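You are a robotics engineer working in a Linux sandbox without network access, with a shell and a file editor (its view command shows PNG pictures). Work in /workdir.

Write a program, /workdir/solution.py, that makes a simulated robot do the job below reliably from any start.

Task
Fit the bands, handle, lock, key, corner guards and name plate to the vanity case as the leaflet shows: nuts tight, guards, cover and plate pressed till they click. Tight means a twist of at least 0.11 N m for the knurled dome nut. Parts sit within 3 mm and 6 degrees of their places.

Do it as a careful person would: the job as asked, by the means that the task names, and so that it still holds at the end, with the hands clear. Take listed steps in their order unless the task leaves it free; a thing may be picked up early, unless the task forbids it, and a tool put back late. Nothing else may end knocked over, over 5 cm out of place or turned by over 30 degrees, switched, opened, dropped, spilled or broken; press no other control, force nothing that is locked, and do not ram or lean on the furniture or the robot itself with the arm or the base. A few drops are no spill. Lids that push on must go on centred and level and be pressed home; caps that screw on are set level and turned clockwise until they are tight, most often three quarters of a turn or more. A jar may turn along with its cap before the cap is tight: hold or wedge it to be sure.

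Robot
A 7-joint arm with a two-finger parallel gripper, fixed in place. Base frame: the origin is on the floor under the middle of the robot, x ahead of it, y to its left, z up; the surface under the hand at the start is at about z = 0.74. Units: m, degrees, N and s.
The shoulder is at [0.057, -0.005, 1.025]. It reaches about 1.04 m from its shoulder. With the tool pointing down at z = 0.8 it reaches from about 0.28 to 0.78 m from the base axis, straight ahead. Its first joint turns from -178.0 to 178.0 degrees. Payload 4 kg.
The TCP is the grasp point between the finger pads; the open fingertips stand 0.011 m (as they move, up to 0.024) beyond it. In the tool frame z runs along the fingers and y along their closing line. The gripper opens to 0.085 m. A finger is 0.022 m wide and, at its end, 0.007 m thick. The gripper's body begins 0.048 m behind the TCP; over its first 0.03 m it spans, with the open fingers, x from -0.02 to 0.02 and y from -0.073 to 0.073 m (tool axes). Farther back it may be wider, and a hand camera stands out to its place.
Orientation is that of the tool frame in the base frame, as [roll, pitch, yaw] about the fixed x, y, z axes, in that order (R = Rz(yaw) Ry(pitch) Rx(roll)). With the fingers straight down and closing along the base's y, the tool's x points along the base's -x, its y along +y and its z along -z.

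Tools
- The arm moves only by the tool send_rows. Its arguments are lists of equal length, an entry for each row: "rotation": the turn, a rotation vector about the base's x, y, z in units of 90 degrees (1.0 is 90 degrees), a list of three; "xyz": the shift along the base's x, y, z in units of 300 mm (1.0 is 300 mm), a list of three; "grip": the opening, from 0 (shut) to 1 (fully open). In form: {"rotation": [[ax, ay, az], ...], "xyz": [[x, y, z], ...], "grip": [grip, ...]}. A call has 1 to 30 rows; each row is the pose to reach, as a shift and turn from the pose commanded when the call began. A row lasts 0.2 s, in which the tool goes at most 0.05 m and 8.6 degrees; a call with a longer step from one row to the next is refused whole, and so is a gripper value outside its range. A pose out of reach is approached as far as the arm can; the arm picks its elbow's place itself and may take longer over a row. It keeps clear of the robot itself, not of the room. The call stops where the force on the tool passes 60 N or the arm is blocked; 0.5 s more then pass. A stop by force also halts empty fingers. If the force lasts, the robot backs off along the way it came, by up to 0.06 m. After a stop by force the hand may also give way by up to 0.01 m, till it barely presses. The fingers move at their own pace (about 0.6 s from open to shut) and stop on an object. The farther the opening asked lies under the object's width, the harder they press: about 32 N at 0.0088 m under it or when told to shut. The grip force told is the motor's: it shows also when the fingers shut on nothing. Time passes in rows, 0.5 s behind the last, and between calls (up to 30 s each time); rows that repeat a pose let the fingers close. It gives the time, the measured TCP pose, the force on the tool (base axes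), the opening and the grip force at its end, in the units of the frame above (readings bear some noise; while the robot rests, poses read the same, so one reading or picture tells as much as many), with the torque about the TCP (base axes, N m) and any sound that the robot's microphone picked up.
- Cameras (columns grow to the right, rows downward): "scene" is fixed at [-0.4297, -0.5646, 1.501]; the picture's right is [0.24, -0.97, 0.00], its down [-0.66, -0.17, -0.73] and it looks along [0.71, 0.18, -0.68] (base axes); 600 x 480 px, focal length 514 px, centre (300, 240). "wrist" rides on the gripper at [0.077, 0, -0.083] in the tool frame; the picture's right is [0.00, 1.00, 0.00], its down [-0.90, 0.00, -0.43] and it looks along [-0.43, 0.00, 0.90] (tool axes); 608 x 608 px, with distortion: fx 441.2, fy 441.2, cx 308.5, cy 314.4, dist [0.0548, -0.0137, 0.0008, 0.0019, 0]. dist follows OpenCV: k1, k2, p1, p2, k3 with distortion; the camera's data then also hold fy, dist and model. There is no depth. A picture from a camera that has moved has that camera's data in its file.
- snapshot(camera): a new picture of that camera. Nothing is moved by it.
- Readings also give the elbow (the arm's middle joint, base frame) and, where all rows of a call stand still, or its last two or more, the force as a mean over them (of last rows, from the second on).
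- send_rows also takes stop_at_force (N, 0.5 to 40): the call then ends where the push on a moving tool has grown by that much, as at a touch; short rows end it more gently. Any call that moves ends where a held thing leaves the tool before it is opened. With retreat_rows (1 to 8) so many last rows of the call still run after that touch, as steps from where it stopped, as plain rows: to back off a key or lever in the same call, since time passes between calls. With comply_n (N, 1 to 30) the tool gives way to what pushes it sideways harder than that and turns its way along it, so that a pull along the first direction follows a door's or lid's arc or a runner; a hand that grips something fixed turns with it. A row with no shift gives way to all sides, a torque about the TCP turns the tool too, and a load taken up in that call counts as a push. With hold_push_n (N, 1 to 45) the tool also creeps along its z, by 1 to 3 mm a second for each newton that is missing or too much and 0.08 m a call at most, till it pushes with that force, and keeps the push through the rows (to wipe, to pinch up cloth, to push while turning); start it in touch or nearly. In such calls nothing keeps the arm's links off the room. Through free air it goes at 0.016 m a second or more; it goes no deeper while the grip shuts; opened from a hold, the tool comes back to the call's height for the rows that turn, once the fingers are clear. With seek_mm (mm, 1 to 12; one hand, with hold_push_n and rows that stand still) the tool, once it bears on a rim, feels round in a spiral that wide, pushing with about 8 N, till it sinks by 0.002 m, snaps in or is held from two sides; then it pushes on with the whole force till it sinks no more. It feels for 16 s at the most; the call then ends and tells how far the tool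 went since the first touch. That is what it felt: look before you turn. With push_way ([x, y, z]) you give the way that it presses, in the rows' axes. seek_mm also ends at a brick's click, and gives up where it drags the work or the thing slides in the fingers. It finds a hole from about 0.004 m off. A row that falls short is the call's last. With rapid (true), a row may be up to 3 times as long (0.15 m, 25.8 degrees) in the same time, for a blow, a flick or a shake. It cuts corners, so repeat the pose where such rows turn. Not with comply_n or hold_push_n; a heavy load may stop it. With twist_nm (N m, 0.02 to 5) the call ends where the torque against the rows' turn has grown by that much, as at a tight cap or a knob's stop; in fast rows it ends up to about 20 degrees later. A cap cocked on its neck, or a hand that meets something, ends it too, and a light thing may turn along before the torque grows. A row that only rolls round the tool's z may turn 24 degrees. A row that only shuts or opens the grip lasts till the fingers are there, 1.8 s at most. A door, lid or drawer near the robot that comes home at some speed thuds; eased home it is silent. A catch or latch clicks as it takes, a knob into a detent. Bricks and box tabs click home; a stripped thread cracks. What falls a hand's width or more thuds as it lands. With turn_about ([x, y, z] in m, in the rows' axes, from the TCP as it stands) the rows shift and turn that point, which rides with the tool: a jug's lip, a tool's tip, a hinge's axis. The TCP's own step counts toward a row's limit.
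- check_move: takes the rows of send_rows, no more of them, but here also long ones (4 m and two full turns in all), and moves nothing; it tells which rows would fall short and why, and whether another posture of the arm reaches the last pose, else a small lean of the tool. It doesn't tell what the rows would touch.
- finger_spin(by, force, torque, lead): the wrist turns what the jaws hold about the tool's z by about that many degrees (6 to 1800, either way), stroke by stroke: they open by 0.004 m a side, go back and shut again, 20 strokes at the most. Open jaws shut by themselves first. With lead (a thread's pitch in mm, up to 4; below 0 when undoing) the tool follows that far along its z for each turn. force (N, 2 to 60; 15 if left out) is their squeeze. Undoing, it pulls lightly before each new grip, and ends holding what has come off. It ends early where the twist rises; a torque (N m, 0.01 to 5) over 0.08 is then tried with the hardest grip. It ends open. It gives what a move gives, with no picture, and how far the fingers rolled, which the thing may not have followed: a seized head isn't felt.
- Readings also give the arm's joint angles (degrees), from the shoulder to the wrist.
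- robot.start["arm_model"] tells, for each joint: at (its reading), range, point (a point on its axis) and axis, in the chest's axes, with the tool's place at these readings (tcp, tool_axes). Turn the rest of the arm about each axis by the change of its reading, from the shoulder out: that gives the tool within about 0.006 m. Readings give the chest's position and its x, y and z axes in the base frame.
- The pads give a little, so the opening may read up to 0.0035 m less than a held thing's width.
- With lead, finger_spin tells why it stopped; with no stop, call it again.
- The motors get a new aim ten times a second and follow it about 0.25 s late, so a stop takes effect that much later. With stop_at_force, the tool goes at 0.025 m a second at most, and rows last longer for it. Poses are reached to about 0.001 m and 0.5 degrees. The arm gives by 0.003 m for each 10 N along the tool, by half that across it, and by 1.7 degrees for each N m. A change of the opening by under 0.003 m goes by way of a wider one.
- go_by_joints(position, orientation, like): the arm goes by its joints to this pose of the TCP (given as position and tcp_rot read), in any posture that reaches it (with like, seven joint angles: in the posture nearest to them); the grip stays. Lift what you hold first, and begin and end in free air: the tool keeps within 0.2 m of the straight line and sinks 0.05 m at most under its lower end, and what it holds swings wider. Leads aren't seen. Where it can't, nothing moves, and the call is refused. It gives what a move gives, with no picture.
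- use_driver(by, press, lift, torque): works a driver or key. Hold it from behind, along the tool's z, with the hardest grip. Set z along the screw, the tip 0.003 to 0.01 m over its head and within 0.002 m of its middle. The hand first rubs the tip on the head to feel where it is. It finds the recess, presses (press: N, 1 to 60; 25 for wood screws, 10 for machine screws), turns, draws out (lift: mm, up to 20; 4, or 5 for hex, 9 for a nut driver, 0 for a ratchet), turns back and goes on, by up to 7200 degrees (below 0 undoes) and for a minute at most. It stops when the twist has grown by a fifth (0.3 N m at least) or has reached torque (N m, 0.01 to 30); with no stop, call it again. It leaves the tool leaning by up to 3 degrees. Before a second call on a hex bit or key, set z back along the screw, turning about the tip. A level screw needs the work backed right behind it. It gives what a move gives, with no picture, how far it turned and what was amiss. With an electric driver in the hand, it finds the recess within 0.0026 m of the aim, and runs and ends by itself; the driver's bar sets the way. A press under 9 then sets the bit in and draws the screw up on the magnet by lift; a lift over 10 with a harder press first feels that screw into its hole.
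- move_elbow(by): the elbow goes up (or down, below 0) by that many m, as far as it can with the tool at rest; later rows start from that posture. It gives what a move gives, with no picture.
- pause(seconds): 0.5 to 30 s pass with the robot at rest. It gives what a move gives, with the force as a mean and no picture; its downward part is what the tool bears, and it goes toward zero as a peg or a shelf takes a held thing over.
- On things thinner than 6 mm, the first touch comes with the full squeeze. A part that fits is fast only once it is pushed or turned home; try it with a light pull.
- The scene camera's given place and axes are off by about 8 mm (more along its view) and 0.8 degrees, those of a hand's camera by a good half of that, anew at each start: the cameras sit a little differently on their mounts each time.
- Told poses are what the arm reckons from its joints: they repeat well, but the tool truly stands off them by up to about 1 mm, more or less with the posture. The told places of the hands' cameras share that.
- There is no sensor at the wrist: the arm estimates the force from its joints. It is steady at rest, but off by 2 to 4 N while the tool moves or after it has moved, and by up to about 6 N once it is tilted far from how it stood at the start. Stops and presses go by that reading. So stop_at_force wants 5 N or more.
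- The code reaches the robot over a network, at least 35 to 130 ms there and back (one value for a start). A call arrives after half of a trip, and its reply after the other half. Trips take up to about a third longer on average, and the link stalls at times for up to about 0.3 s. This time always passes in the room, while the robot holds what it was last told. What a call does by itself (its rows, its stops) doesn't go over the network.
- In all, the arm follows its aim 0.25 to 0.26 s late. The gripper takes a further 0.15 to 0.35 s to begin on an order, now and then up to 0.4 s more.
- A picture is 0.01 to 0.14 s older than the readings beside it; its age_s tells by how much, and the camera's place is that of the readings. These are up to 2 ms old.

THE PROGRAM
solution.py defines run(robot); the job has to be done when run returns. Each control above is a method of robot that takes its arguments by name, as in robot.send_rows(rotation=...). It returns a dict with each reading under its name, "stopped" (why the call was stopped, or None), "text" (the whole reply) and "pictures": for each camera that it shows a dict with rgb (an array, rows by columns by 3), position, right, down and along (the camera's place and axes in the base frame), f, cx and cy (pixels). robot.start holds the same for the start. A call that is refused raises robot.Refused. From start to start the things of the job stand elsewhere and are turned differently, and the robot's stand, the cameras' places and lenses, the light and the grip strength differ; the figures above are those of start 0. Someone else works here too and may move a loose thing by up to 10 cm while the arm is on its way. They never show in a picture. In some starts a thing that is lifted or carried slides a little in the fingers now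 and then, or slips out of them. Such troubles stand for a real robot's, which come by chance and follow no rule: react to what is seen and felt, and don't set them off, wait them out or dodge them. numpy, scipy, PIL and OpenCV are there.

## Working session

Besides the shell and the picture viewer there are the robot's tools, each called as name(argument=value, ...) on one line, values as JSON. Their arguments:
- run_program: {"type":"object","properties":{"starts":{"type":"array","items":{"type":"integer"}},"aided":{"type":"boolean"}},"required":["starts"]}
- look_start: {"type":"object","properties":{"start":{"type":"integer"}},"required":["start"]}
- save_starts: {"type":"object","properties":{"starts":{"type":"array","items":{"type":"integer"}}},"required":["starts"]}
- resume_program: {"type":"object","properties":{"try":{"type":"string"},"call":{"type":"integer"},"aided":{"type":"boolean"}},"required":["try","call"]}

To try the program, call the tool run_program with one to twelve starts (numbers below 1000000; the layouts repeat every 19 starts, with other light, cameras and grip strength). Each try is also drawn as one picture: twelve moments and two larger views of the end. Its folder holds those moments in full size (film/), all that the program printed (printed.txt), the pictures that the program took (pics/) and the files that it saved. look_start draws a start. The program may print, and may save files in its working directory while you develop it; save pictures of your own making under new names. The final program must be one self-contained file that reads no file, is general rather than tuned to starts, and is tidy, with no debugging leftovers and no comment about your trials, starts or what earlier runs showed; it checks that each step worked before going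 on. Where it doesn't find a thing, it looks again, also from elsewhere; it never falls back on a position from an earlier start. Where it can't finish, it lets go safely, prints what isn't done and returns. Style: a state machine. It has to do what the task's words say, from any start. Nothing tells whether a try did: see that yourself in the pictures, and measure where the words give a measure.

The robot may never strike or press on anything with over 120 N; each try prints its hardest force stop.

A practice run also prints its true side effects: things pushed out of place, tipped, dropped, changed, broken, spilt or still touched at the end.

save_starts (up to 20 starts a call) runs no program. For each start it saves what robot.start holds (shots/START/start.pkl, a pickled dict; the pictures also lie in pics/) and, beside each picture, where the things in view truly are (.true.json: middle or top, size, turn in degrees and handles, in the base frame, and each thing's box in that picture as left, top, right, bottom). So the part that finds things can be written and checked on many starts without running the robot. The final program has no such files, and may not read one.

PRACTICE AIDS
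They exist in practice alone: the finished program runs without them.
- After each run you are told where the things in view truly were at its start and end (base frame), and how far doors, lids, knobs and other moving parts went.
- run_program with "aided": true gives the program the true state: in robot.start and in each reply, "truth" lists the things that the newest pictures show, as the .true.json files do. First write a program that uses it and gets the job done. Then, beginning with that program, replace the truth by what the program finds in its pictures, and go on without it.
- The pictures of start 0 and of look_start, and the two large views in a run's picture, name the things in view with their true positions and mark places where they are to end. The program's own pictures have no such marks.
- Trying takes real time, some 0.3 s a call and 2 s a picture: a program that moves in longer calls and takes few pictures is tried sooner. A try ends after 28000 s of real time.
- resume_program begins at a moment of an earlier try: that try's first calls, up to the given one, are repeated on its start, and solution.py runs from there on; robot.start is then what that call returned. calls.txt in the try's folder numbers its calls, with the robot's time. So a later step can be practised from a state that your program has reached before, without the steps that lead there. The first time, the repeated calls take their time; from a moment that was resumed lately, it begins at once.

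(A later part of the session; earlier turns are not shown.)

```bash
cd /workdir && cat dev/G.sh; dev/G.sh 037/56 385 445 '' 190 | tail -75
```

```text
#!/bin/bash
# G.sh run/start a b pattern [width]
awk -v a=$2 -v b=$3 '$1>=a && $1<=b' /workdir/runs/${1/\//_start}/log.txt | grep -E "$4" | sed -E 's/^([0-9]+) [0-9]+s /\1 /; s/\.000//g' | cut -c1-${5:-140}
385    . send_rows 1  w22.7 F [-0.8 -2.3  3.3] Mz -0.010 z871.0 q -49,34,3,92,-2,52,22 
386    . send_rows 30  w22.7 F [ 3.1 -0.8  3.9] Mz 0.020 z871.6 q -49,34,3,92,-2,52,22 
387    . send_rows 1  w22.7 F [ 0.1 -0.3  2.7] Mz 0.040 z870.2 q -49,34,3,92,-2,52,22 
388    . send_rows 30  w22.7 F [0.9 1.  3.1] Mz 0.120 z870.7 q -50,34,3,92,-2,52,22 
389    . send_rows 1  w22.7 F [-0.5 -0.9  3.1] Mz 0.190 z869.7 q -50,34,3,92,-2,52,22 
390    . send_rows 30  w22.7 F [ 2.  -0.7  1.3] Mz 0.050 z870.1 q -49,34,3,92,-1,52,21 
391    . send_rows 1  w22.7 F [ 2.3 -1.6  3.5] Mz 0.050 z870.0 q -49,34,3,92,-1,52,21 
392    . send_rows 30  w22.4 F [0.1 1.3 2.1] Mz 0.020 z869.9 q -49,34,3,92,-1,52,21 
393    . send_rows 1  w22.4 F [0.8 0.9 2.9] Mz -0.010 z869.9 q -49,34,3,92,-1,52,21 
394    . send_rows 30  w22.7 F [-0.1 -1.9  3.9] Mz 0 z869.5 q -50,34,2,92,-1,52,21 
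395    . send_rows 1  w22.7 F [ 0.  -0.2  1.6] Mz 0 z869.6 q -50,34,2,92,-1,52,21 
396    . send_rows 30  w22.7 F [0.2 0.3 4.5] Mz 0.110 z869.3 q -50,34,2,92,-1,52,22 
397    . send_rows 1  w22.7 F [ 1.2 -0.9  2.4] Mz 0.100 z869.3 q -50,34,2,92,-1,52,21 
398    . send_rows 30  w22.7 F [-0.1  0.   3.3] Mz 0.140 z869.1 q -50,34,2,92,-1,52,21 
399    . send_rows 1  w22.7 F [0.4 0.3 2.2] Mz 0.140 z868.8 q -50,34,2,92,-1,52,21 
400    . send_rows 30  w22.7 F [-0.7 -1.   2.7] Mz -0.050 z868.7 q -49,34,3,92,-2,52,22 
401    . send_rows 1  w22.7 F [-0.7 -1.7  2.2] Mz -0.060 z868.6 q -49,34,3,92,-2,52,22 
402    . send_rows 30  w23.2 F [2.2 0.  2.5] Mz 0.100 z868.4 q -49,34,3,92,-2,52,21 
403    . send_rows 1  w23.2 F [1.8 0.1 2.9] Mz 0.110 z868.6 q -49,34,3,92,-2,52,21 
404    . send_rows 30  w23.2 F [ 1.  -1.4  4.7] Mz 0.050 z868.1 q -50,34,2,93,-2,52,22 
405    . send_rows 1  w23.2 F [ 1.7 -2.   4.6] Mz 0.020 z868.3 q -50,34,3,93,-2,52,22 
406    . send_rows 3  w23.2 F [-0.5 -2.5  4. ] Mz -0.050 z902.9 q -50,32,3,90,-2,57,22 
406 == TIGHTEN nut
407 case Fit(0.89 1433 [404.5 -322.6 825.0 y34.4 t0.0]) [-0.34 -0.24 -0.30 | 0.0 -0.0 0.0]
408    . send_rows 1  w23.2 F [ 0.6 -0.2  4.5] Mz -0.010 z902.3 q -50,32,3,90,-2,57,22 
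409    . send_rows 1  w23.2 F [-0.1 -0.6  1.4] Mz 0.210 z887.3 q -50,33,3,91,-2,55,22 
410    . send_rows 5 {'stop_at_force': 8} w23.2 F [ 2.7 -1.2  5. ] Mz 0.140 z867.1 q -50,35,3,92,-2,52,22 
411    . send_rows 4 {'hold_push_n': 5, 'push_way': [0, 0, -1]} w23.2 F [-0.1 -1.2  4.7] Mz 0.160 z866.7 q -50,35,3,92,-2,52,22 
412    . send_rows 1  w23.2 F [ 2.  -0.2  3.2] Mz 0.090 z869.1 q -50,34,3,92,-2,52,22 
413    . send_rows 1  w17.6 F [2.5 0.3 1.5] Mz 0.280 z868.1 q -50,34,3,92,-2,52,22 
414    . send_rows 10 {'hold_push_n': 8, 'push_way': [0, 0, -1]} w17.6 F [2.  1.5 7.8] Mz 0.060 z867.0 q -41,35,16,93,-11,52,-17 
415    . send_rows 1  w17.6 F [ 1.8 -0.6  5.6] Mz 0.070 z867.0 q -41,35,16,93,-11,52,-17 
416    . send_rows 1  w22.7 F [ 1.4 -1.   3.5] Mz 0.010 z866.9 q -41,35,16,93,-11,52,-17 
417    . send_rows 7  w22.7 F [-0.6 -3.8  2.6] Mz 0.060 z869.6 q -49,34,4,92,-2,52,22 
418    . send_rows 4 {'hold_push_n': 5, 'push_way': [0, 0, -1]} w22.7 F [ 1.1 -1.4  4.6] Mz 0.100 z867.7 q -49,34,4,92,-2,52,21 
419    . send_rows 1  w22.7 F [ 2.8 -2.6  2.8] Mz 0.050 z868.9 q -49,34,4,92,-2,52,21 
420    . send_rows 1  w17.6 F [ 2.2 -2.3  2.2] Mz 0.110 z869.0 q -49,34,4,92,-2,52,21 
421    . send_rows 10 {'hold_push_n': 8, 'push_way': [0, 0, -1]} w17.6 F [ 2.6 -2.9  7.6] Mz 0.170 z867.6 q -41,35,16,93,-12,52,-17 
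422    . send_rows 1  w17.6 F [ 2.5 -3.6  3.6] Mz 0.160 z867.6 q -41,35,16,93,-12,52,-17 
423    . send_rows 1  w22.7 F [ 1.7 -0.6  3. ] Mz 0 z867.8 q -41,35,16,93,-12,52,-17 
424    . send_rows 7  w22.7 F [ 0.6 -1.5  1.9] Mz 0 z869.9 q -48,34,4,92,-2,52,22 
425    . send_rows 4 {'hold_push_n': 5, 'push_way': [0, 0, -1]} w22.7 F [ 1.9 -0.7  5. ] Mz 0.020 z867.8 q -48,34,4,92,-2,52,22 
426    . send_rows 1  w22.7 F [0.9 0.2 4.8] Mz -0.030 z868.7 q -48,34,4,92,-2,52,22 
427    . send_rows 1  w17.6 F [-0.9 -2.   4.9] Mz 0.060 z869.0 q -48,34,4,92,-2,52,22 
428    . send_rows 10 {'hold_push_n': 8, 'push_way': [0, 0, -1]} w17.6 F [ 1.3 -4.   7.9] Mz 0.190 z867.9 q -40,35,17,93,-12,52,-17 
429    . send_rows 1  w17.6 F [ 2.7 -4.8  3.9] Mz 0.180 z867.9 q -40,35,17,93,-12,52,-17 
430    . send_rows 1  w22.7 F [ 0.8 -2.4  3.5] Mz 0.090 z867.9 q -40,35,17,93,-12,53,-17 
431    . send_rows 7  w22.7 F [2.1 0.  4.8] Mz 0.090 z869.9 q -48,34,4,92,-3,52,23 
431 == GAUGE nut
432    . send_rows 1  w22.7 F [0.7 1.  4.2] Mz 0.110 z867.6 q -48,34,4,92,-3,52,22 
433    . finger_spin 0 {'by': 40.0, 'force': 60, 'torque': 0.12, 'lead': 0.8} w27.5 F [ 0.7 -1.4  6.3] Mz 0.090 z868.2 q -48,35,4,92,-3,52,23 t at the wrist rose to the torque asked for fing
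434    . send_rows 1  w22.7 F [ 0.8 -0.4  6. ] Mz 0.090 z868.2 q -48,35,4,92,-3,52,23 
435    . send_rows 1  w22.7 F [ 0.5 -1.3  3.8] Mz 0.070 z869.6 q -49,34,4,92,-3,52,23 
436    . send_rows 3  w22.7 F [ 0.7 -0.6  3.4] Mz 0.080 z897.7 q -48,32,5,90,-3,57,22 
437    . send_rows 1  w0.0 F [1.6 0.  2.7] Mz 0.100 z897.6 q -48,32,5,90,-3,57,22 
438    . send_rows 8 {'stop_at_force': 5} w0.0 F [0.3 1.6 4.7] Mz 0.190 z880.3 q -48,33,5,91,-3,54,22 in row 8: the force on the tool changed by as much as was aske
439    . send_rows 4 {'hold_push_n': 5, 'push_way': [0, 0, -1]} w0.0 F [0.5 1.7 5.5] Mz 0.220 z880.2 q -48,33,5,91,-3,54,22 
440    . send_rows 1  w0.0 F [ 0.4 -2.9  3. ] Mz 0.070 z882.7 q -48,33,5,91,-3,54,22 
440 nut rest -3 True 0.043
441    . send_rows 2  w0.0 F [0.9 1.5 2.6] Mz 0.050 z904.7 q -48,31,5,90,-3,57,23 
442    . send_rows 1  w22.7 F [1.  0.7 3.7] Mz 0.070 z905.1 q -48,31,5,90,-3,57,23 
442 SETBACK GAUGE nut the nut has not taken the thread
442 == RECOVER nut
443    . pause 0 {'seconds': 0.5} w22.7 F [1.4 0.8 3.3] Mz 0.060 z905.0 q -48,31,5,90,-3,57,23 
444    . send_rows 1  w30.1 F [2.5 0.9 3.4] Mz 0.050 z905.0 q -48,31,5,90,-3,57,23 
445    . send_rows 4  w30.1 F [ 0.  -0.9  3.4] Mz -0.040 z945.0 q -48,29,5,86,-3,64,23 
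445 == CHOOSE nut
445 mem (265 1315) 07:19:10 171.365
445 == INSPECT nut
```

```bash
cd /workdir && dev/G.sh 037/46 385 430 '' 170 | grep -v '^\S* \S*  *\. ' | head -70
```

```text
385 held Fit(0.73 1076 [628.1 96.6 786.7 y59.8 t122.3]) [-0.25 -0.10 0.01 | 0.0 -0.5 0.0] alt 0.919 0.883 0.813
389 == INSPECT bridge
393 match bridge Fit(0.82 1382 [630.6 100.5 740.2 y59.9 t0.6])
393 refine Fit(0.74 1382 [630.6 100.5 740.2 y59.9 t0.7]) Fit(0.75 1382 [630.6 100.4 740.2 y60.0 t0.0])
393 == PLAN bridge
393 grasp bridge 19.500 [0.0 0.0 29.0 y0.0 t180.0] 31.500 0 0 [70.00 0.00 12.00 | 0.0 0.0 0.0] [331.0 -500.9 837.0 y-135.0 t0.0]
393 == PICK bridge
396 refine Fit(0.76 2129 [630.6 100.5 740.2 y60.0 t0.9]) Fit(0.76 2130 [630.5 100.4 740.2 y60.0 t0.0])
396 before grasp Fit(0.76 2130 [630.5 100.4 740.2 y60.0 t0.0]) (0.849 747.992)
398 at grasp [0.15 -0.26 0.37 | 0.2 -0.0 -0.1]
399 SQUEEZE bridge 19.500 7 0.001 10 21.900
400 == ALIGN bridge
402 SETBACK ALIGN bridge the part has slipped out of the fingers
402 == RECOVER bridge
403 == CHOOSE bridge
403 mem (275 1373) 07:14:03 186.858
403 == SEARCH bridge
410 ransack bridge Fit(0.72 468 [431.9 -400.0 835.0 y-135.3 t35.0])
410 == INSPECT bridge
416 case Fit(0.89 4506 [380.3 -451.4 825.3 y-135.0 t0.1]) [0.21 -0.16 0.35 | -0.0 -0.0 0.0]
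416 match bridge Fit(0.61 784 [432.0 -400.0 835.3 y-135.4 t40.5])
416 refine Fit(0.67 850 [431.7 -400.1 835.4 y-135.3 t37.3]) Fit(0.67 625 [429.2 -403.0 833.7 y-135.0 t0.0])
416 == PLAN bridge
416 grasp bridge 19.500 [0.0 0.0 32.0 y0.0 t180.0] 25.500 2.087 2.087 [70.00 0.00 12.00 | 0.0 0.0 0.0] [330.8 -500.9 837.4 y-135.0 t0.1]
416 == PICK bridge
419 refine Fit(0.71 603 [429.8 -403.5 833.6 y-135.0 t4.8]) Fit(0.64 896 [429.7 -403.7 833.3 y-134.9 t0.0])
419 before grasp Fit(0.71 603 [429.8 -403.5 833.6 y-135.0 t4.8]) (0.842 222.634)
421 at grasp [-0.07 0.35 0.22 | 0.0 -0.0 0.2]
422 SQUEEZE bridge 19.500 5.662 4.837 10 21.900
423 == ALIGN bridge
427 held Fit(0.81 739 [332.6 -499.2 897.5 y-134.6 t3.6]) [-2.64 -0.36 -3.73 | -0.1 3.4 -0.6] alt 0.374 0.321 0.891
427 SLID bridge
427 case Fit(0.93 939 [380.5 -451.0 824.8 y-135.0 t0.0]) [-0.41 -0.13 -0.58 | 0.0 0.0 0.0]
430 held Fit(0.86 737 [331.5 -500.6 854.1 y-134.8 t0.2]) [-0.08 -0.12 -0.01 | -0.3 -0.0 -0.2] alt 1.040 1.004 0.934
430 case Fit(0.94 794 [380.3 -451.3 825.0 y-135.0 t0.0]) [0.30 0.11 0.27 | 0.0 0.0 -0.0]
430 == INSERT bridge
```

```bash
cd /workdir && sed -n 1,330p src/h_job.py
```

```text
# ---------------------------------------------------------------- the job

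class State(Enum):
    SURVEY = auto()         # find the case and the leaflet from high up
    CALIBRATE = auto()      # work out how the hand's camera sits, and find the parts
    CHOOSE = auto()         # choose the part for the leaflet's next step
    SEARCH = auto()         # look for a part whose place is not known
    INSPECT = auto()        # measure how the part lies
    PLAN = auto()           # choose a grasp and a seat
    DRAG = auto()           # pull a part that cannot be taken into the open
    PICK = auto()
    SET_ASIDE = auto()      # put the part down where it can be taken in a better way
    ALIGN = auto()          # bring the part over its seat by sight
    INSERT = auto()         # lower it by touch
    PRESS = auto()
    SCREW = auto()          # run a nut down its stud
    TIGHTEN = auto()
    GAUGE = auto()          # test whether the nut is home and tight
    VERIFY = auto()
    REVIEW = auto()         # look the finished case over
    CENTRE = auto()
    RECOVER = auto()
    FINISH = auto()
    END = auto()


TABLE_GUESS = 0.74
SURVEY_HEIGHT = 0.48
SURVEY_STOPS = [(0.43, a) for a in (54, 18, -18, -54)] + [(0.70, a) for a in (-60, -36, -12, 12, 36, 60)]
CALIBRATION_STOPS = ((0.27, -140, 25), (0.25, -70, 8), (0.25, 0, 30), (0.22, 0, 0), (0.25, 70, 8), (0.27, 140, 25))
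PATIENCE = 10               # setbacks in one step after which the job is given up
TOLERANCE = 3 * MM, 6.0
TIGHT = 0.12                # the twist (N m) with which a nut is tested


class Job:
    """A state machine: each state is a method that gives the next state or raises Setback."""

    def __init__(self, robot):
        self.arm = Arm(robot)
        self.todo = list(LEAFLET_STEPS)
        self.table = None
        self.cast = np.zeros(2)
        self.views = []         # the latest pictures of what is being worked on
        self.part = None
        self.grasp = None
        self.step = None        # the leaflet's step that the part is on its way to, if it is not to be set aside
        self.held = None        # the pose of the part in the tool's frame
        self.stroke = None      # the tool's pose in the case's frame as it begins a stroke on the seated nut
        self.slack = 0.0        # how far (mm) the nut still has to go down
        self.on_bridge = None   # the tool's height with the fingertips on the bridge beside the nut
        self.astray = None      # where a part that has gone missing was last known to be
        self.setbacks = self.reviews = 0
        self.attempts = 0       # at fitting the part as it is held now

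    def run(self):
        state = State.SURVEY
        state = getattr(self, "first", state)  #DBG
        while state is not State.END:
            dbg("==", state.name, self.todo and self.todo[0][0].name); keep(self, state.name)  #DBG
            try:
                state = getattr(self, state.name.lower())()
            except (Setback, self.arm.robot.Refused) as setback:
                dbg("SETBACK", state.name, self.todo and self.todo[0][0].name, setback)  #DBG
                self.setbacks += 1
                if state is State.FINISH:
                    state = State.END
                elif self.setbacks < PATIENCE:
                    state = State.RECOVER
                else:
                    print(f"Giving up: {setback}.")
                    state = State.FINISH
        if self.todo:
            print("Not done:", ", ".join(kind.name for kind, _ in self.todo))

    # ------------------------------------------------------------ looking

    def look(self):
        view = self.arm.look()
        view.balance(self.cast)
        return view

    def look_at(self, points, distance, count=2, without=None):
        """Pictures of the points from so many sides."""
        arm, views = self.arm, []
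        for _ in range(count):
            T = viewpoint(points, distance, self.table.room(without), arm, [view.eye for view in views])
            arm.travel(T, self.table.room())
            if self.held is None and arm.asked < WIDE_OPEN:
                arm.grip(WIDE_OPEN)
            views.append(self.look())
        return views

    def sweep(self, middle):
        """Pictures from high up of the table to both sides of a heading."""
        self.arm.line(moved(self.arm.aim, UP * max(TABLE_GUESS + 0.37 - self.arm.aim[2, 3], 0)))
        views = []
        for radius, bearing in SURVEY_STOPS:
            eye = shift(*SHOULDER[:2], TABLE_GUESS + SURVEY_HEIGHT) @ turn("z", middle + bearing) @ shift(radius)
            T = eye @ turn("z", -90) @ turn("x", 180) @ inv(CAMERA_MOUNT)
            if joints_for(T) is not None:
                self.arm.jump(T)
                views.append(self.look())
        return views

    def see_case(self, views, part=None):
        """Follow the case, which may have slid a little; tell if it shows about where it was."""
        table = self.table
        things = [thing for thing in table.mounted() + table.loose if table.on_case(thing)]
        things += [part] if part else []
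        if self.held is not None:
            things.append(Thing(self.part.shape, views[-1].tool @ self.held))
        views = [view.screened([planes for thing in things for planes in thing.planes]) for view in views]
        guess = table.standing(table.case.pose)
        found = fit(CASE, views, guess, leeway(0.7, 0.25, 0.05, 0.2))
        if found.score < 0.7 and found.length > 300:
            guesses = [guess @ turn("z", a) for a in (0, -1, 1, -2, 2, -4, 4)]
            slid = home_in(CASE, views, guesses, 0.02, leeway(3, 0.25, 0.05, 1))
            found = slid if slid.score > found.score + 0.05 and slid.length > 300 else found
        dbg("case", found, inv(table.case.pose) @ found.pose)  #DBG
        seen = found.length > 100 and found.score > (0.5 if found.length > 300 else 0.7)
        if seen:
            table.case.pose = found.pose
        return seen

    def check_case(self):
        """Step back to see the whole case, and find it anew if it has been moved."""
        table = self.table
        for distance in (0.27, 0.42, 0.27):
            views = self.look_at(apply(table.case.pose, CASE.corners), distance, 1)
            if distance > 0.4:
                found = find_case(views, table.level)
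                dbg("CASE ANEW", found)  #DBG
                if found.score > 0.25:
                    table.case.pose = table.standing(found.pose)
            elif self.see_case(views):
                return
        raise Setback("the case is not to be seen")

    def see_held(self, view):
        """Measure how the part sits in the fingers, where it may have slid or swung."""
        part, pinch = self.part, self.grasp.pinch
        if not self.arm.holds(pinch.width):
            raise Setback(f"the {part.kind.name} is not in the fingers")
        guess = view.tool @ self.held
        middle = apply(guess, part.shape.middle)
        others = [self.table.case, *self.table.mounted()]
        view = view.among_fingers(screens(others, view.eye, middle, part.shape.radius))
        if pinch.width < 3:
            return self.see_edge_on(view)
        axes = view.tool @ shift(*(self.held @ pinch.axes)[:3, 3])
        play = 0.3 if pinch.flat else 2

        def fit_from(T, along, deep, swing):
            sigma = np.r_[along * MM, 0.5 * MM, deep * MM, np.radians([play, swing, play])]
            return fit(part.shape, [view], T, sigma, axes=axes)

        slides = [axes @ shift(x * MM, 0, z * MM) @ turn("y", a) @ inv(axes) @ guess
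                  for x, z, a in itertools.product(range(-9, 10, 3), range(-6, 7, 3), (-24, -14, -6, 0, 6, 14, 24))]
        slides.sort(key=lambda T: -nearness(part.shape, view, T))
        fits = [(fit_from(guess, 1, 0.05, 0.2), 0.11 * pinch.flat),
                (fit_from(guess, 2, 0.4, 3 if part.kind.symmetry else 0.3), 0.07)]
        slid = [fit_from(T, 3, 1.5, 6) for T in slides[:7]]
        fits += [(f, 0.0 if between_pads(part.shape, inv(view.tool) @ f.pose, pinch.width) else -0.3) for f in slid]
        evidence = [agreement(part.shape, [view], f.pose, 2.5, (0.3, 1))[0] + likelier for f, likelier in fits]
        found, _ = fits[np.argmax(evidence)]
        dbg("held", found, inv(axes) @ found.pose @ inv(guess) @ axes, "alt", *evidence[:2], max(evidence[2:]))  #DBG
        if np.argmax(evidence) > 1: dbg("SLID", part.kind.name)  #DBG
        shot(view, [(part.shape, found.pose)], "held")  #DBG
        if found.score < 0.3:
            raise Setback(f"the {part.kind.name} does not sit in the fingers as it should")
        self.hold(inv(view.tool) @ found.pose)

    def see_edge_on(self, view):
        """The key shows only its edge between the pads, which tells no more than how far its tip has moved."""
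        def evidence(x):
            share, length = agreement(self.part.shape, [view], view.tool @ shift(x * MM) @ self.held, 1.5)
            return (share - 0.33) * length + (x == 0) * (6 if self.attempts else 22)

        x = max(np.arange(-9, 9.1, 0.5), key=evidence)
        dbg("held edge on", float(x), "SLID" * bool(x))  #DBG
        self.hold(shift(x * MM) @ self.held)

    def see_holders(self, view):
        """How far the parts that this one goes into sit off their seats, as a move in the case's frame."""
        table, places, offsets = self.table, [], []
        for holder, thing in zip(table.fitted, table.mounted()):
            if holder.kind is HOLDERS.get(self.part.kind):
                others = [table.case, Thing(self.part.shape, view.tool @ self.held), *table.mounted(holder)]
                seen = view.screened(screens(others, view.eye, thing.middle, thing.shape.radius))
                found = fit(thing.shape, [seen], table.case.pose @ holder.place, leeway(0.5, 0.03, 0.05, 1), (4, 3, 2))
                dbg("holder", found, inv(table.case.pose @ holder.place) @ found.pose, inv(holder.place) @ holder.pose)  #DBG
                at = inv(table.case.pose) @ found.pose if found.score > 0.5 else holder.pose
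                places.append(holder.place[:2, 3])
                offsets.append(np.clip((at - holder.place)[:2, 3], -0.8 * MM, 0.8 * MM))
        if not places:
            return np.eye(4)
        span = places[-1] - places[0]
        return shift(*np.mean(offsets, axis=0)) @ turn("z", heading(span + offsets[-1] - offsets[0]) - heading(span))

    def see_fitted(self, part, views):
        """The fit of a part near its seat."""
        table = self.table
        place = table.case.pose @ part.place
        others = [table.case, *table.loose, *table.mounted(part)]
        middle = apply(place, part.shape.middle)
        views = [view.screened(screens(others, view.eye, middle, part.shape.radius)) for view in views]
        if part.kind is KEY:
            fits = [fit(part.shape, views, place @ leaning, leeway(0.7, 0.4, 0.2, 0.3)) for leaning in KEY_LEANINGS]
        else:
            fits = [fit(part.shape, views, place @ shift(x * MM), leeway(2, 0.4, 0.4, 2)) for x in (0, -3, 3)]
        found = max(fits, key=lambda f: f.score + 0.03 * (f is fits[0]))
        dbg("fitted", part.kind.name, found, inv(place) @ found.pose)  #DBG
        shot(views[0], [(part.shape, found.pose), (CASE, table.case.pose)], "verify")  #DBG
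        return found

    # ------------------------------------------------------------ states that find things

    def survey(self):
        scene = View(self.arm.robot.snapshot(camera="scene")["pictures"]["scene"])
        rough, = spot_oblong([scene], "red", TABLE_GUESS + CASE_SIZE[2] * MM, *CASE_SIZE[:2])
        self.views = self.sweep(heading((rough.pose if rough.score > 0.3 else self.arm.pose)[:3, 3] - SHOULDER))
        self.cast = self.cast + colour_cast(self.views)
        for view in self.views:
            view.balance(self.cast)
        case = find_case(self.views, TABLE_GUESS)
        dbg("case", case)  #DBG
        if case.score < 0.2:
            raise Setback("the case is not to be seen")
        self.table = Table(case.pose)
        self.table.fixtures += find_leaflet(self.views, self.table.level)
        return State.CALIBRATE

    def calibrate(self):
        """Find how the hand's camera sits from pictures of the case, and then all things in the pictures so far."""
        case, room = self.table.case.pose, self.table.room()
        views, fits = [], []
        for distance, facing, tilt in CALIBRATION_STOPS:
            facing += heading(case[:3, 3] - SHOULDER)
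            poses = [aimed(case[:3, 3], case[:3, 3] + d * (turn("z", facing) @ turn("y", a))[:3, 2], facing)
                     for d in (distance, distance + 0.05) for a in (tilt, tilt - 12, tilt + 12)]
            free = [T for T in poses if joints_for(T) is not None and room.clearance(T, WIDE_OPEN) > 45]
            if free:
                self.arm.travel(free[0], room)
                views.append(self.look())
                guesses = [moved(case, z * UP) @ turn("z", a + b)
                           for z in (0, -0.008, 0.008) for a in (0, 180) for b in (0, -2, 2)]
                fits.append(home_in(CASE, views[-1:], guesses, 0.025, leeway(10, 10, 2, 2)))
                dbg("calibration", fits[-1])  #DBG
        good = [(view, found.pose) for view, found in zip(views, fits) if found.score > 0.7]
        if len(good) < 4:
            raise Setback("the case is not where it was")
        self.arm.camera_error, case = hand_eye(*zip(*good))
        dbg("hand eye", self.arm.camera_error, case)  #DBG
        self.views += views
        for view in self.views:
            view.camera = view.tool @ CAMERA_MOUNT @ self.arm.camera_error
        self.table = table = Table(case)
        table.fixtures += find_leaflet(self.views, table.level)
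        table.trays = find_trays(self.views, table.level)
        table.bare = floor_map(self.views, "table", table.level) > 0
        table.look_on_trays(self.views)
        table.take_stock(self.views)
        dbg("stock", len(table.fixtures), len(table.trays), len(table.loose), *table.loose)  #DBG
        return State.CHOOSE

    def choose(self):
        arm, table = self.arm, self.table
        if arm.catches < len(table.pressed):
            self.reopen(min(table.pressed, key=lambda part: gap(table.case.pose @ part.pose, arm.popped_at)))
        if not self.todo:
            return State.REVIEW
        parts = [part for part in table.loose if part.kind is self.todo[0][0]]
        if not parts or self.astray is not None:
            return State.SEARCH
        self.part = max(parts, key=lambda part: part.score - 0.2 * len(part.failed) + 9 * table.on_case(part))
        return State.INSPECT

    def search(self):
        """Look for a part: round its last place, over the whole table, and closely at all that is like it."""
        table, kind = self.table, self.todo[0][0]
        known = list(table.loose)

        def turns_up(place=None, distance=0.0):
            if place is not None:
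                place = np.r_[place[:2], table.ground(place) + 0.01]
                with contextlib.suppress(Setback):
                    views = self.look_at(place + ring(distance / 4.5, 0, sides=8), distance, 3)
                    table.seek(kind, views, place, [T for T, _ in self.seats(kind)[::24 if kind is NUT else 1]])
            self.part = next((part for part in table.loose if part.kind is kind and part not in known), None)
            return self.part is not None

        def elsewhere():
            views = self.sweep(heading(table.case.pose[:3, 3] - SHOULDER) + wrap(11 * self.setbacks + 11, 36))
            table.take_stock(views)
            dbg("stock", *table.loose)  #DBG
            return turns_up() or any(turns_up(place, 0.22 + 0.8 * kind.shape.radius)
                                     for place, _ in table.likely_places(kind, views)[:3 + self.setbacks])

        if not (turns_up(self.astray, 0.24 + 0.08 * (self.setbacks % 2) + kind.shape.radius / 2) or elsewhere()):
            raise Setback(f"a {kind.name} is not to be seen")
        self.part.fallen = True
        return State.INSPECT

    def inspect(self):
        part, table = self.part, self.table
        corners = apply(part.pose, part.shape.corners)
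        self.views = self.look_at(corners, 0.165 + 0.8 * part.shape.radius, 2 + part.fallen, part)
        if table.on_case(part):
            self.see_case(self.views)
        found = Fit(part.pose)
        if not part.fallen:
            found = table.match(part.kind, self.views, part.middle, 0.01, part, part.pose)
        if found.score < 0.65 - part.kind.faintness:
            found = table.ransack(part.kind, self.views, part.middle, 0.025, [part.pose, found.pose], part)
        dbg("match", part.kind.name, found)  #DBG
        if found.score < RECOGNISED - np.clip(part.score - RECOGNISED, 0, 0.1):
            table.loose.remove(part)
            table.mirages.append(part)
            self.astray = part.middle if self.astray is None else self.astray
            raise Setback(f"the {part.kind.name} is not where it was")
        part.pose = found.pose
        part.pose, part.score, self.astray = table.refine(part, self.views, found.pose).pose, found.score, None
        return State.PLAN

    def seats(self, kind):
        """The poses, with costs, at which a kind of part is still to be fitted."""
        case = self.table.case.pose
        return [(T, 0.0) for other, place in self.todo if other is kind for T in kind.twins(case @ place)]
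```

```bash
cd /workdir && sed -n 330,558p src/h_job.py; sed -n 669,713p src/h_job.py
```

```text
    def assign(self, goal):
        """Note the seat that the part is meant for, and the leaflet's step that goes with it."""
        part, case = self.part, self.table.case.pose
        part.place = inv(case) @ goal
        self.step = min((step for step in self.todo if step[0] is part.kind), key=lambda step: gap(step[1], part.place))
        if part.kind is NUT:
            self.stroke = inv(case) @ stroke_start(case @ self.step[1], self.table.room(part))

    def reopen(self, part):
        """Count a part as loose again, and its step as the next to be done."""
        table = self.table
        table.fitted.remove(part)
        table.loose.append(part)
        self.part, part.pose, self.step = part, table.case.pose @ part.pose, (part.kind, part.place)
        self.todo.insert(0, self.step)
        dbg("REOPENED", part.kind.name)  #DBG

    def plan(self):
        part, table = self.part, self.table
        seats, room = self.seats(part.kind), table.room(part)
        if part.turned_by and lean(part.pose[:3, 2]) > max(lean(part.turned_by.start[:3, 2]) - 20, 60):
            part.failed.append(part.turned_by.tool)
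        part.turned_by = None
        grasp = direct = best_grasp(part.kind, [(part.pose, 0.0)], seats, room, part.failed)
        if direct.cost > (4 + 3 * part.shifts) * (4 if part.kind is KEY else 1) and part.shifts < PATIENCE:
            grasp = interim_grasp(part.kind, part.pose, table.free_spots(part), seats, room, part.failed) or direct
            if grasp.goal is None:
                return State.DRAG
        if grasp.goal is None:
            raise Setback(f"there is no way to take the {part.kind.name}")
        self.grasp, self.step = grasp, None
        if grasp is direct:
            self.assign(grasp.goal)
            if part.kind is NUT:
                part.place = pose((self.stroke @ inv(grasp.tool))[:3, :3], part.place[:3, 3])
        dbg("grasp", part.kind.name, float(grasp.pinch.width), grasp.tool, float(grasp.opening), grasp.cost, direct.cost, self.step and self.step[1], grasp.goal)  #DBG
        return State.PICK

    # ------------------------------------------------------------ states that handle a part

    def hold(self, held):
        self.held = held
        self.arm.load = None if held is None else apply(held, self.part.shape.corners)

    def let_go(self, spare=LET_GO):
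        arm = self.arm
        self.part.pose = arm.pose @ self.held
        arm.grip(self.grasp.pinch.width + spare)
        self.hold(None)
        self.table.loose.append(self.part)
        arm.line(arm.aim @ shift(z=-0.035), step=0.012)

    def drag(self):
        arm, part, table = self.arm, self.part, self.table
        part.score, part.shifts = part.score - 0.3, part.shifts + 1
        T, by = best_drag(part, table.room(part), table.shifts_for(part))
        arm.grip(0)
        arm.travel(T @ shift(z=-0.035), table.room())
        if arm.feel(T @ shift(z=0.012), 5, 0.004):
            arm.follow([moved(arm.aim, -1.5 * MM * UP)], tied=True)
        arm.feel(moved(arm.aim, by), 14, 0.005)
        dbg("DRAGGED", by, arm.pose[:3, 3] - T[:3, 3])  #DBG
        part.pose = moved(part.pose, (arm.pose - T)[:3, 3] * (1, 1, 0))
        arm.line(arm.aim @ shift(z=-0.035), step=0.012)
        return State.INSPECT

    def pick(self):
        arm, part, grasp, table = self.arm, self.part, self.grasp, self.table
        width = grasp.pinch.width
        part.failed.append(grasp.tool)
        arm.grip(grasp.opening)
        arm.travel(part.pose @ grasp.tool @ shift(z=-0.035), table.room())
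        view = self.look()
        found = table.refine(part, [view, *self.views], part.pose)
        seen = table.unblocked([view], part.middle, part.shape.radius, part)
        share, length = agreement(part.shape, seen, found.pose, 2)
        dbg("before grasp", found, (share, length))  #DBG
        if length > 40 and share < 0.4:
            raise Setback(f"the {part.kind.name} has been moved")
        part.pose = found.pose
        take = part.pose @ grasp.tool
        arm.line(take @ shift(z=-0.018))
        if arm.feel(take, 8, 0.004) and gap(arm.pose, take)[0] > (2 + grasp.pinch.under) * MM:
            raise Setback("the fingers have met something")
        if grasp.pinch.under and table.room(part).clearance(take, width) < 1.6:
            arm.grip(width + 2.5)
            arm.feel(moved(arm.aim, -3 * MM * UP), 5)
        dbg("at grasp", inv(take) @ arm.pose)  #DBG
        tips = apply(take, corners_of(hand_boxes(width)))[:, 2].min()
        overlap = (apply(part.pose, part.shape.corners)[:, 2].max() - tips) / MM
        squeeze = np.clip(4 * overlap - 6, 4, 10)
        squeeze = getattr(self, "squeeze", lambda s: s)(squeeze)  #DBG
        arm.grip(width - squeeze)
        dbg("SQUEEZE", part.kind.name, float(width), overlap, lean(-take[:3, 2]), float(squeeze), arm.opening)  #DBG
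        if not arm.holds(width):
            raise Setback(f"the fingers have missed the {part.kind.name}")
        table.loose.remove(part)
        self.hold(shift(z=(inv(arm.pose) @ take)[2, 3]) @ inv(grasp.tool))
        self.attempts = 0
        if arm.feel(moved(arm.aim, 0.03 * UP), 8, 0.005):
            arm.feel(take, 8)
            self.let_go()
            goal = min((T for T, _ in self.seats(part.kind)), key=lambda T: np.dot(gap(T, part.pose), (1 / MM, 0.1)))
            if gap(goal, part.pose)[0] > 7 * MM:
                raise Setback(f"the {part.kind.name} is stuck")
            self.assign(goal)
            self.slack = np.inf
            return State.TIGHTEN if part.kind is NUT else State.VERIFY
        if not arm.holds(width):
            raise Setback(f"the {part.kind.name} is not in the fingers")
        part.failed.pop()
        return State.ALIGN if self.step else State.SET_ASIDE

    def set_aside(self):
        arm, goal = self.arm, self.grasp.goal
        arm.travel(moved(goal @ inv(self.held), 0.035 * UP), self.table.room())
        if not self.attempts:
            self.see_held(self.look())
        arm.line(moved(goal @ inv(self.held), (0.03 if self.attempts else 0.012) * UP))
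        arm.feel(moved(goal @ inv(self.held), -0.014 * UP), 5)
        self.part.shifts, self.part.turned_by = self.part.shifts + 1, self.grasp
        room, width = self.table.room(), self.grasp.pinch.width
        spares = [spare for spare in (26, 18, 11) if room.clearance(arm.pose, min(width + spare, WIDE_OPEN)) > 0.3]
        self.let_go(max(spares, default=LET_GO))
        kind, T = self.part.kind, self.part.pose
        self.part.pose = kind.tipped(T, kind.toppled(T[2:3, :3])[0][0])
        return State.INSPECT

    def over_seat(self, height):
        """The tool's pose with the part so high (mm) over its seat; a guard comes in from outside its corner."""
        aside = np.clip(height / 12, 0, 1.7) * MM if self.part.kind is GUARD else 0
        return self.grasp.goal @ shift(aside, aside, height * MM) @ inv(self.held)

    def height(self):
        """How high (mm) the held part is over its seat."""
        return (inv(self.grasp.goal) @ self.arm.pose @ self.held)[2, 3] / MM

    def leeway_up(self):
        """How high (mm) over its seat the part may come to a stop and yet be in."""
        kind = self.part.kind
        return NUT_TRAVEL + 3.3 if kind is NUT else 1.5 if kind.fastening else max(1.5, kind.entry / 3)

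    @property
    def latched(self):
        """Whether the part has clicked home and not popped out again."""
        return self.arm.catches > len(self.table.pressed)

    def align(self):
        arm, part, grasp, table = self.arm, self.part, self.grasp, self.table
        grasp.goal, checked = table.case.pose @ part.place, False
        for height in part.kind.entry + np.array([45, 6, 6, 6, 6]):
            if gap(arm.aim, self.over_seat(height))[0] > 0.015:
                arm.travel(self.over_seat(part.kind.entry + 45), table.room())
            if height < part.kind.entry + 10 and arm.feel(self.over_seat(height), 8, 0.005):
                raise Setback(f"something is in the way of the {part.kind.name}")
            view = self.look()
            self.see_held(view)
            if not self.see_case([view]) and not checked:
                self.check_case()
                checked = True
            grasp.goal = table.case.pose @ self.see_holders(view) @ part.place
            if best_place(inv(self.held), [(grasp.goal, 0.0)], table.room(), grasp.pinch.width, {0: 6},
                          self.leeway_up() + 1, 0.0)[1] is None:
                self.attempts += 1
                raise Setback(f"the {part.kind.name} cannot be fitted as it is held")
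            distance, angle = gap(self.over_seat(height), arm.aim)
            if height < part.kind.entry + 10 and distance < 2.5 * MM and angle < 3:
                return State.INSERT
        raise Setback(f"the {part.kind.name} does not keep still")

    def insert(self):
        arm, kind = self.arm, self.part.kind
        seated = self.leeway_up()
        arm.line(self.over_seat(kind.entry + 3))
        arm.feel(self.over_seat(-4), 6)
        dbg("lowered", kind.name, inv(self.grasp.goal) @ arm.pose @ self.held, self.latched, arm.stopped[:20])  #DBG
        if not self.latched and self.height() > seated:
            arm.push(8, seek_mm=2 + min(self.setbacks, 2) + (kind is KEY))
            dbg("SOUGHT", kind.name, inv(self.grasp.goal) @ arm.pose @ self.held, self.latched, arm.stopped)  #DBG
        if not self.latched and kind is not NUT:
            self.see_held(self.look())
            dbg("seated", inv(self.grasp.goal) @ arm.pose @ self.held)  #DBG
            askew = kind.misfit(arm.pose @ self.held, self.grasp.goal)[1] > TOLERANCE[1]
            if askew or not -2.6 < self.height() < seated + 0.8:
                raise Setback(f"the {kind.name} does not go in")
        if kind.fastening:
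            return State.SCREW if kind.fastening == "screw" else State.PRESS
        if kind is HANDLE:
            arm.feel(self.over_seat(self.height() + 0.7), 8, 0.001)
        self.let_go()
        return State.VERIFY

    def press(self):
        """Press the part till it clicks: first as it is held, then with the fingertips on top of it."""
        arm = self.arm
        for force in (10, 18):
            if not self.latched:
                arm.push(force)
                dbg("PUSHED", force, self.height(), self.latched)  #DBG
        holding = arm.pose
        self.let_go()
        if not self.latched:
            above = arm.aim
            arm.grip(self.grasp.pinch.width - 14)
            arm.feel(holding, 6, 0.004)
            for force in (15, 25, 35):
                if not self.latched:
                    arm.push(force)
                    dbg("PRESSED", force, inv(holding) @ arm.pose, self.latched)  #DBG
            arm.line(above, step=0.012)
        if not self.latched:
            raise Setback(f"the {self.part.kind.name} has not clicked")
        return State.VERIFY

    def over_nut(self, height):
        """The tool's pose at the start of a stroke on a nut that is so high (mm) over its seat."""
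        return moved(self.table.case.pose @ self.stroke, height * MM * UP)

    def straddle(self, height):
        """Bring the open fingers down round the nut by sight, since the case slides a little as it is worked on."""
        arm = self.arm
        if not self.see_case([self.look()]):
            self.check_case()
        arm.grip(NUT_WIDTH + LET_GO)
        arm.travel(self.over_nut(height + 20), self.table.room())
        if arm.feel(self.over_nut(height), 8, 0.004) and gap(arm.pose, self.over_nut(height))[0] > 3 * MM:
            raise Setback("the fingers do not go round the nut")

            arm.feel(moved(arm.aim, -(inv(goal) @ at)[0, 3] * goal[:3, 0]), 6, 0.001)
            arm.grip(grasp.opening)
        arm.line(arm.aim @ shift(z=-0.035), step=0.012)
        return State.CHOOSE

    # ------------------------------------------------------------ states for when something has gone wrong

    def recover(self):
        """Back away, and go on with the part that is still in the hand or else with empty fingers."""
        arm, table = self.arm, self.table
        if table is None or table.bare is None:
            return State.SURVEY
        arm.rest()
        if self.held is not None and arm.opening < arm.asked + 0.9:
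            self.astray = apply(arm.pose @ self.held, self.part.shape.middle)
            self.hold(None)
        if self.held is None:
            if table.room().clearance(arm.pose, arm.opening) < 15:
                arm.grip(max(arm.opening + 4, self.grasp and self.grasp.opening or 0))
                arm.line(arm.aim @ shift(z=-0.04), step=0.012)
            return State.CHOOSE
        if table.room().clearance(arm.pose, arm.opening, arm.load) < 15:
            arm.feel(moved(arm.aim, 0.04 * UP), 10, 0.005)
        self.attempts += 1
        if self.step and self.attempts < 3:
            return State.ALIGN
        tumble = Tumble(self.part.kind, self.part.pose)
        spots = [(place, cost + 3 * (np.linalg.norm(place - self.grasp.goal[:3, 3]) < 0.05))
                 for place, cost in table.free_spots(self.part)]
        self.grasp.goal = tumble.goal(inv(self.held), arm.opening, spots, self.seats(self.part.kind), table.room())
        self.step = None
        return State.FINISH if self.grasp.goal is None else State.SET_ASIDE

    def finish(self):
        """Put down what is still in the hand, and take the hand clear of everything."""
        arm = self.arm
        if self.held is not None:
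            arm.feel(moved(arm.aim, (self.table.level - arm.aim[2, 3]) * UP), 5, 0.005)
            self.let_go()
        arm.line(moved(arm.aim, np.clip(TABLE_GUESS + 0.25 - arm.aim[2, 3], 0, 0.15) * UP))
        return State.END


def run(robot):
    Job(robot).run()
```

```bash
cd /workdir && sed -n 120,276p src/e_arm.py
```

```text
            points = apply(inv(T), self.points)
            near = (points > boxes[:, ::2].min(axis=0) - least) & (points < boxes[:, 1::2].max(axis=0) + least)
            least = min(least, gap_to(boxes, points[near.all(axis=1)]))
        return least / MM

    def passable(self, path, opening, load, margin):
        """Whether a row of poses keeps the margin (mm), or near its ends not much less than they do."""
        ends = [(T, self.clearance(T, opening, load)) for T in (path[0], path[-1])]
        return all(self.clearance(T, opening, load)
                   >= min(margin, *(room - 0.3 * abs(room) + 4 * margin * gap(T, end)[0] for end, room in ends))
                   for T in path[1:-1])


def screens(things, eye, middle, radius):
    """The solids of the things that may hide from the eye what lies within the radius of the middle."""
    sight = middle - eye
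    found = []
    for thing in things:
        share = np.clip((thing.middle - eye) @ sight / (sight @ sight), 0, 1)
        if np.linalg.norm(eye + share * sight - thing.middle) < thing.shape.radius + radius:
            found += thing.planes
    return found


class Setback(Exception):
    """A step has not worked out."""


def straight(A, B, step=0.02, degrees=5.0):
    distance, angle = gap(A, B)
    n = int(np.ceil(max(distance / step, angle / degrees, 1)))
    return [between(A, B, k / n) for k in range(n + 1)]


def swing(q0, q1):
    n = int(np.abs(q1 - q0).max() / 2.5) + 1
    return [tool_at(q0 + (q1 - q0) * k / n) for k in range(n + 1)]


def drawn_in(q):
    """The posture next to this one in which the hand hangs down high over everything."""
    return np.array([q[0], 14, 0, 76, 0, 90, np.clip(q[6], *EASY_SPAN[:, 6])])


class Arm:
    def __init__(self, robot):
        self.robot = robot
        self.reading = robot.start
        self.aim, self.aim_age = self.pose, 3       # the commanded pose, and how many readings that rests on
        self.asked = WIDE_OPEN
        self.camera_error = np.eye(4)
        self.load = None                            # the corners of what is held, in the tool's frame
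        self.catches = 0                            # how many have been heard to take, and not to let go again
        self.popped_at = self.pose                  # where the tool was when one last let go

    @property
    def pose(self):
        return pose(Rotation.from_euler("xyz", self.reading["tcp_rot"], degrees=True).as_matrix(),
                    self.reading["position"])

    @property
    def joints(self):
        return np.array(self.reading["joint angles"], float)

    @property
    def opening(self):
        return float(np.clip(self.reading["gripper_width"] / MM, 0, WIDE_OPEN))

    @property
    def stopped(self):
        return self.reading["stopped"] or ""

    def holds(self, width):
        """Whether the fingers have stopped on something about that wide (mm)."""
        return self.opening > self.asked + 0.4 * (width - self.asked) and abs(self.opening - width) < 5

    def note(self, reading, aim=None, tied=False):
        """Take a reply in. Where the robot has set its own aim, that is worked out from the readings.

        A hand that is tied to something fixed stands off its aim, so its readings tell nothing of that.
        """
        self.reading = reading
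        sounds = str(reading.get("heard", ""))
        self.catches += sounds.count("snap") + sounds.count("click") - sounds.count("pop")
        if "pop" in sounds:
            self.popped_at = self.pose
        if aim is not None and not self.stopped and tied:
            self.aim = aim
        elif aim is None or self.stopped or gap(aim, self.pose)[0] > 2 * MM or gap(aim, self.pose)[1] > 1.5:
            self.aim, self.aim_age = self.pose, 0
        else:
            self.aim_age += 1
            self.aim = between(aim, self.pose, 1 / self.aim_age)
        if "left the tool" in self.stopped and self.load is not None:
            raise Setback("the part has slipped out of the fingers")
        return not self.stopped

    def send(self, rows, openings, tied=False, **options):
        """Go through up to 30 poses; tell if nothing has stopped that."""
        reading = self.robot.send_rows(rotation=[(rotvec(T @ inv(self.aim)) / (np.pi / 2)).tolist() for T in rows],
                                       xyz=[((T[:3, 3] - self.aim[:3, 3]) / 0.3).tolist() for T in rows],
                                       grip=[opening / WIDE_OPEN for opening in openings], **options)
        self.asked = openings[-1]
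        return self.note(reading, None if "hold_push_n" in options else rows[-1], tied)

    def follow(self, path, **options):
        """Go through the poses; tell if nothing has stopped that."""
        while path:
            rows = path[:30]
            if self.send(rows, [self.asked] * len(rows), **options):
                path = path[30:]
            elif "left the tool" in self.stopped:
                path = path[np.argmin([np.dot(gap(T, self.pose), (200, 1)) for T in rows]):]
            else:
                return False
        return True

    def line(self, T, step=0.03):
        if not self.follow(straight(self.aim, T, step, 7.0)[1:]):
            raise Setback(self.stopped)

    def feel(self, T, force, step=0.002):
        """Creep toward a pose; tell if the hand has touched something on the way."""
        return not self.follow(straight(self.aim, T, step)[1:], stop_at_force=force)

    def push(self, force, roll=0, **options):
        """Press downward, rolling by so many degrees meanwhile; give the pose that the tool got to."""
        angles = [0] * 4 + list(np.linspace(0, roll, int(np.ceil(roll / 8)) + 1)[1:])
        self.follow([self.aim @ turn("z", a) for a in angles], hold_push_n=force, push_way=[0, 0, -1], **options)
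        reached = self.pose
        if not self.stopped:
            self.aim = moved(reached, -GIVE * max(self.reading["wrist_force"][2], 0) * UP)
            self.follow([reached], tied=True)
        return reached

    def grip(self, opening):
        self.asked = float(np.clip(opening, 0, WIDE_OPEN))
        self.follow([self.aim], tied=True)

    def rest(self):
        self.note(self.robot.pause(seconds=0.5), None if self.stopped else self.aim, tied=True)

    def ratchet(self, start, strokes, degrees, opening):
        """From this pose, shut the fingers, roll clockwise, open them and roll back; tell if nothing has stopped that.

        All joints take part in a roll, so the tool would stray in a faster one.
        """
        rolls = [start @ turn("z", a) for a in np.linspace(0, degrees, 5)]
        return self.follow([start], tied=True) and self.send(
            (rolls + rolls[::-1]) * strokes, ([0.0] * len(rolls) + [opening] * len(rolls)) * strokes, tied=True)

    def twist(self, degrees, torque):
        """Turn a nut clockwise with the hardest grip; tell if the twist has risen to the torque."""
        self.note(self.robot.finger_spin(by=degrees, force=60, torque=torque, lead=THREAD_PITCH))
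        self.asked = self.opening
        return "twist" in self.stopped
```

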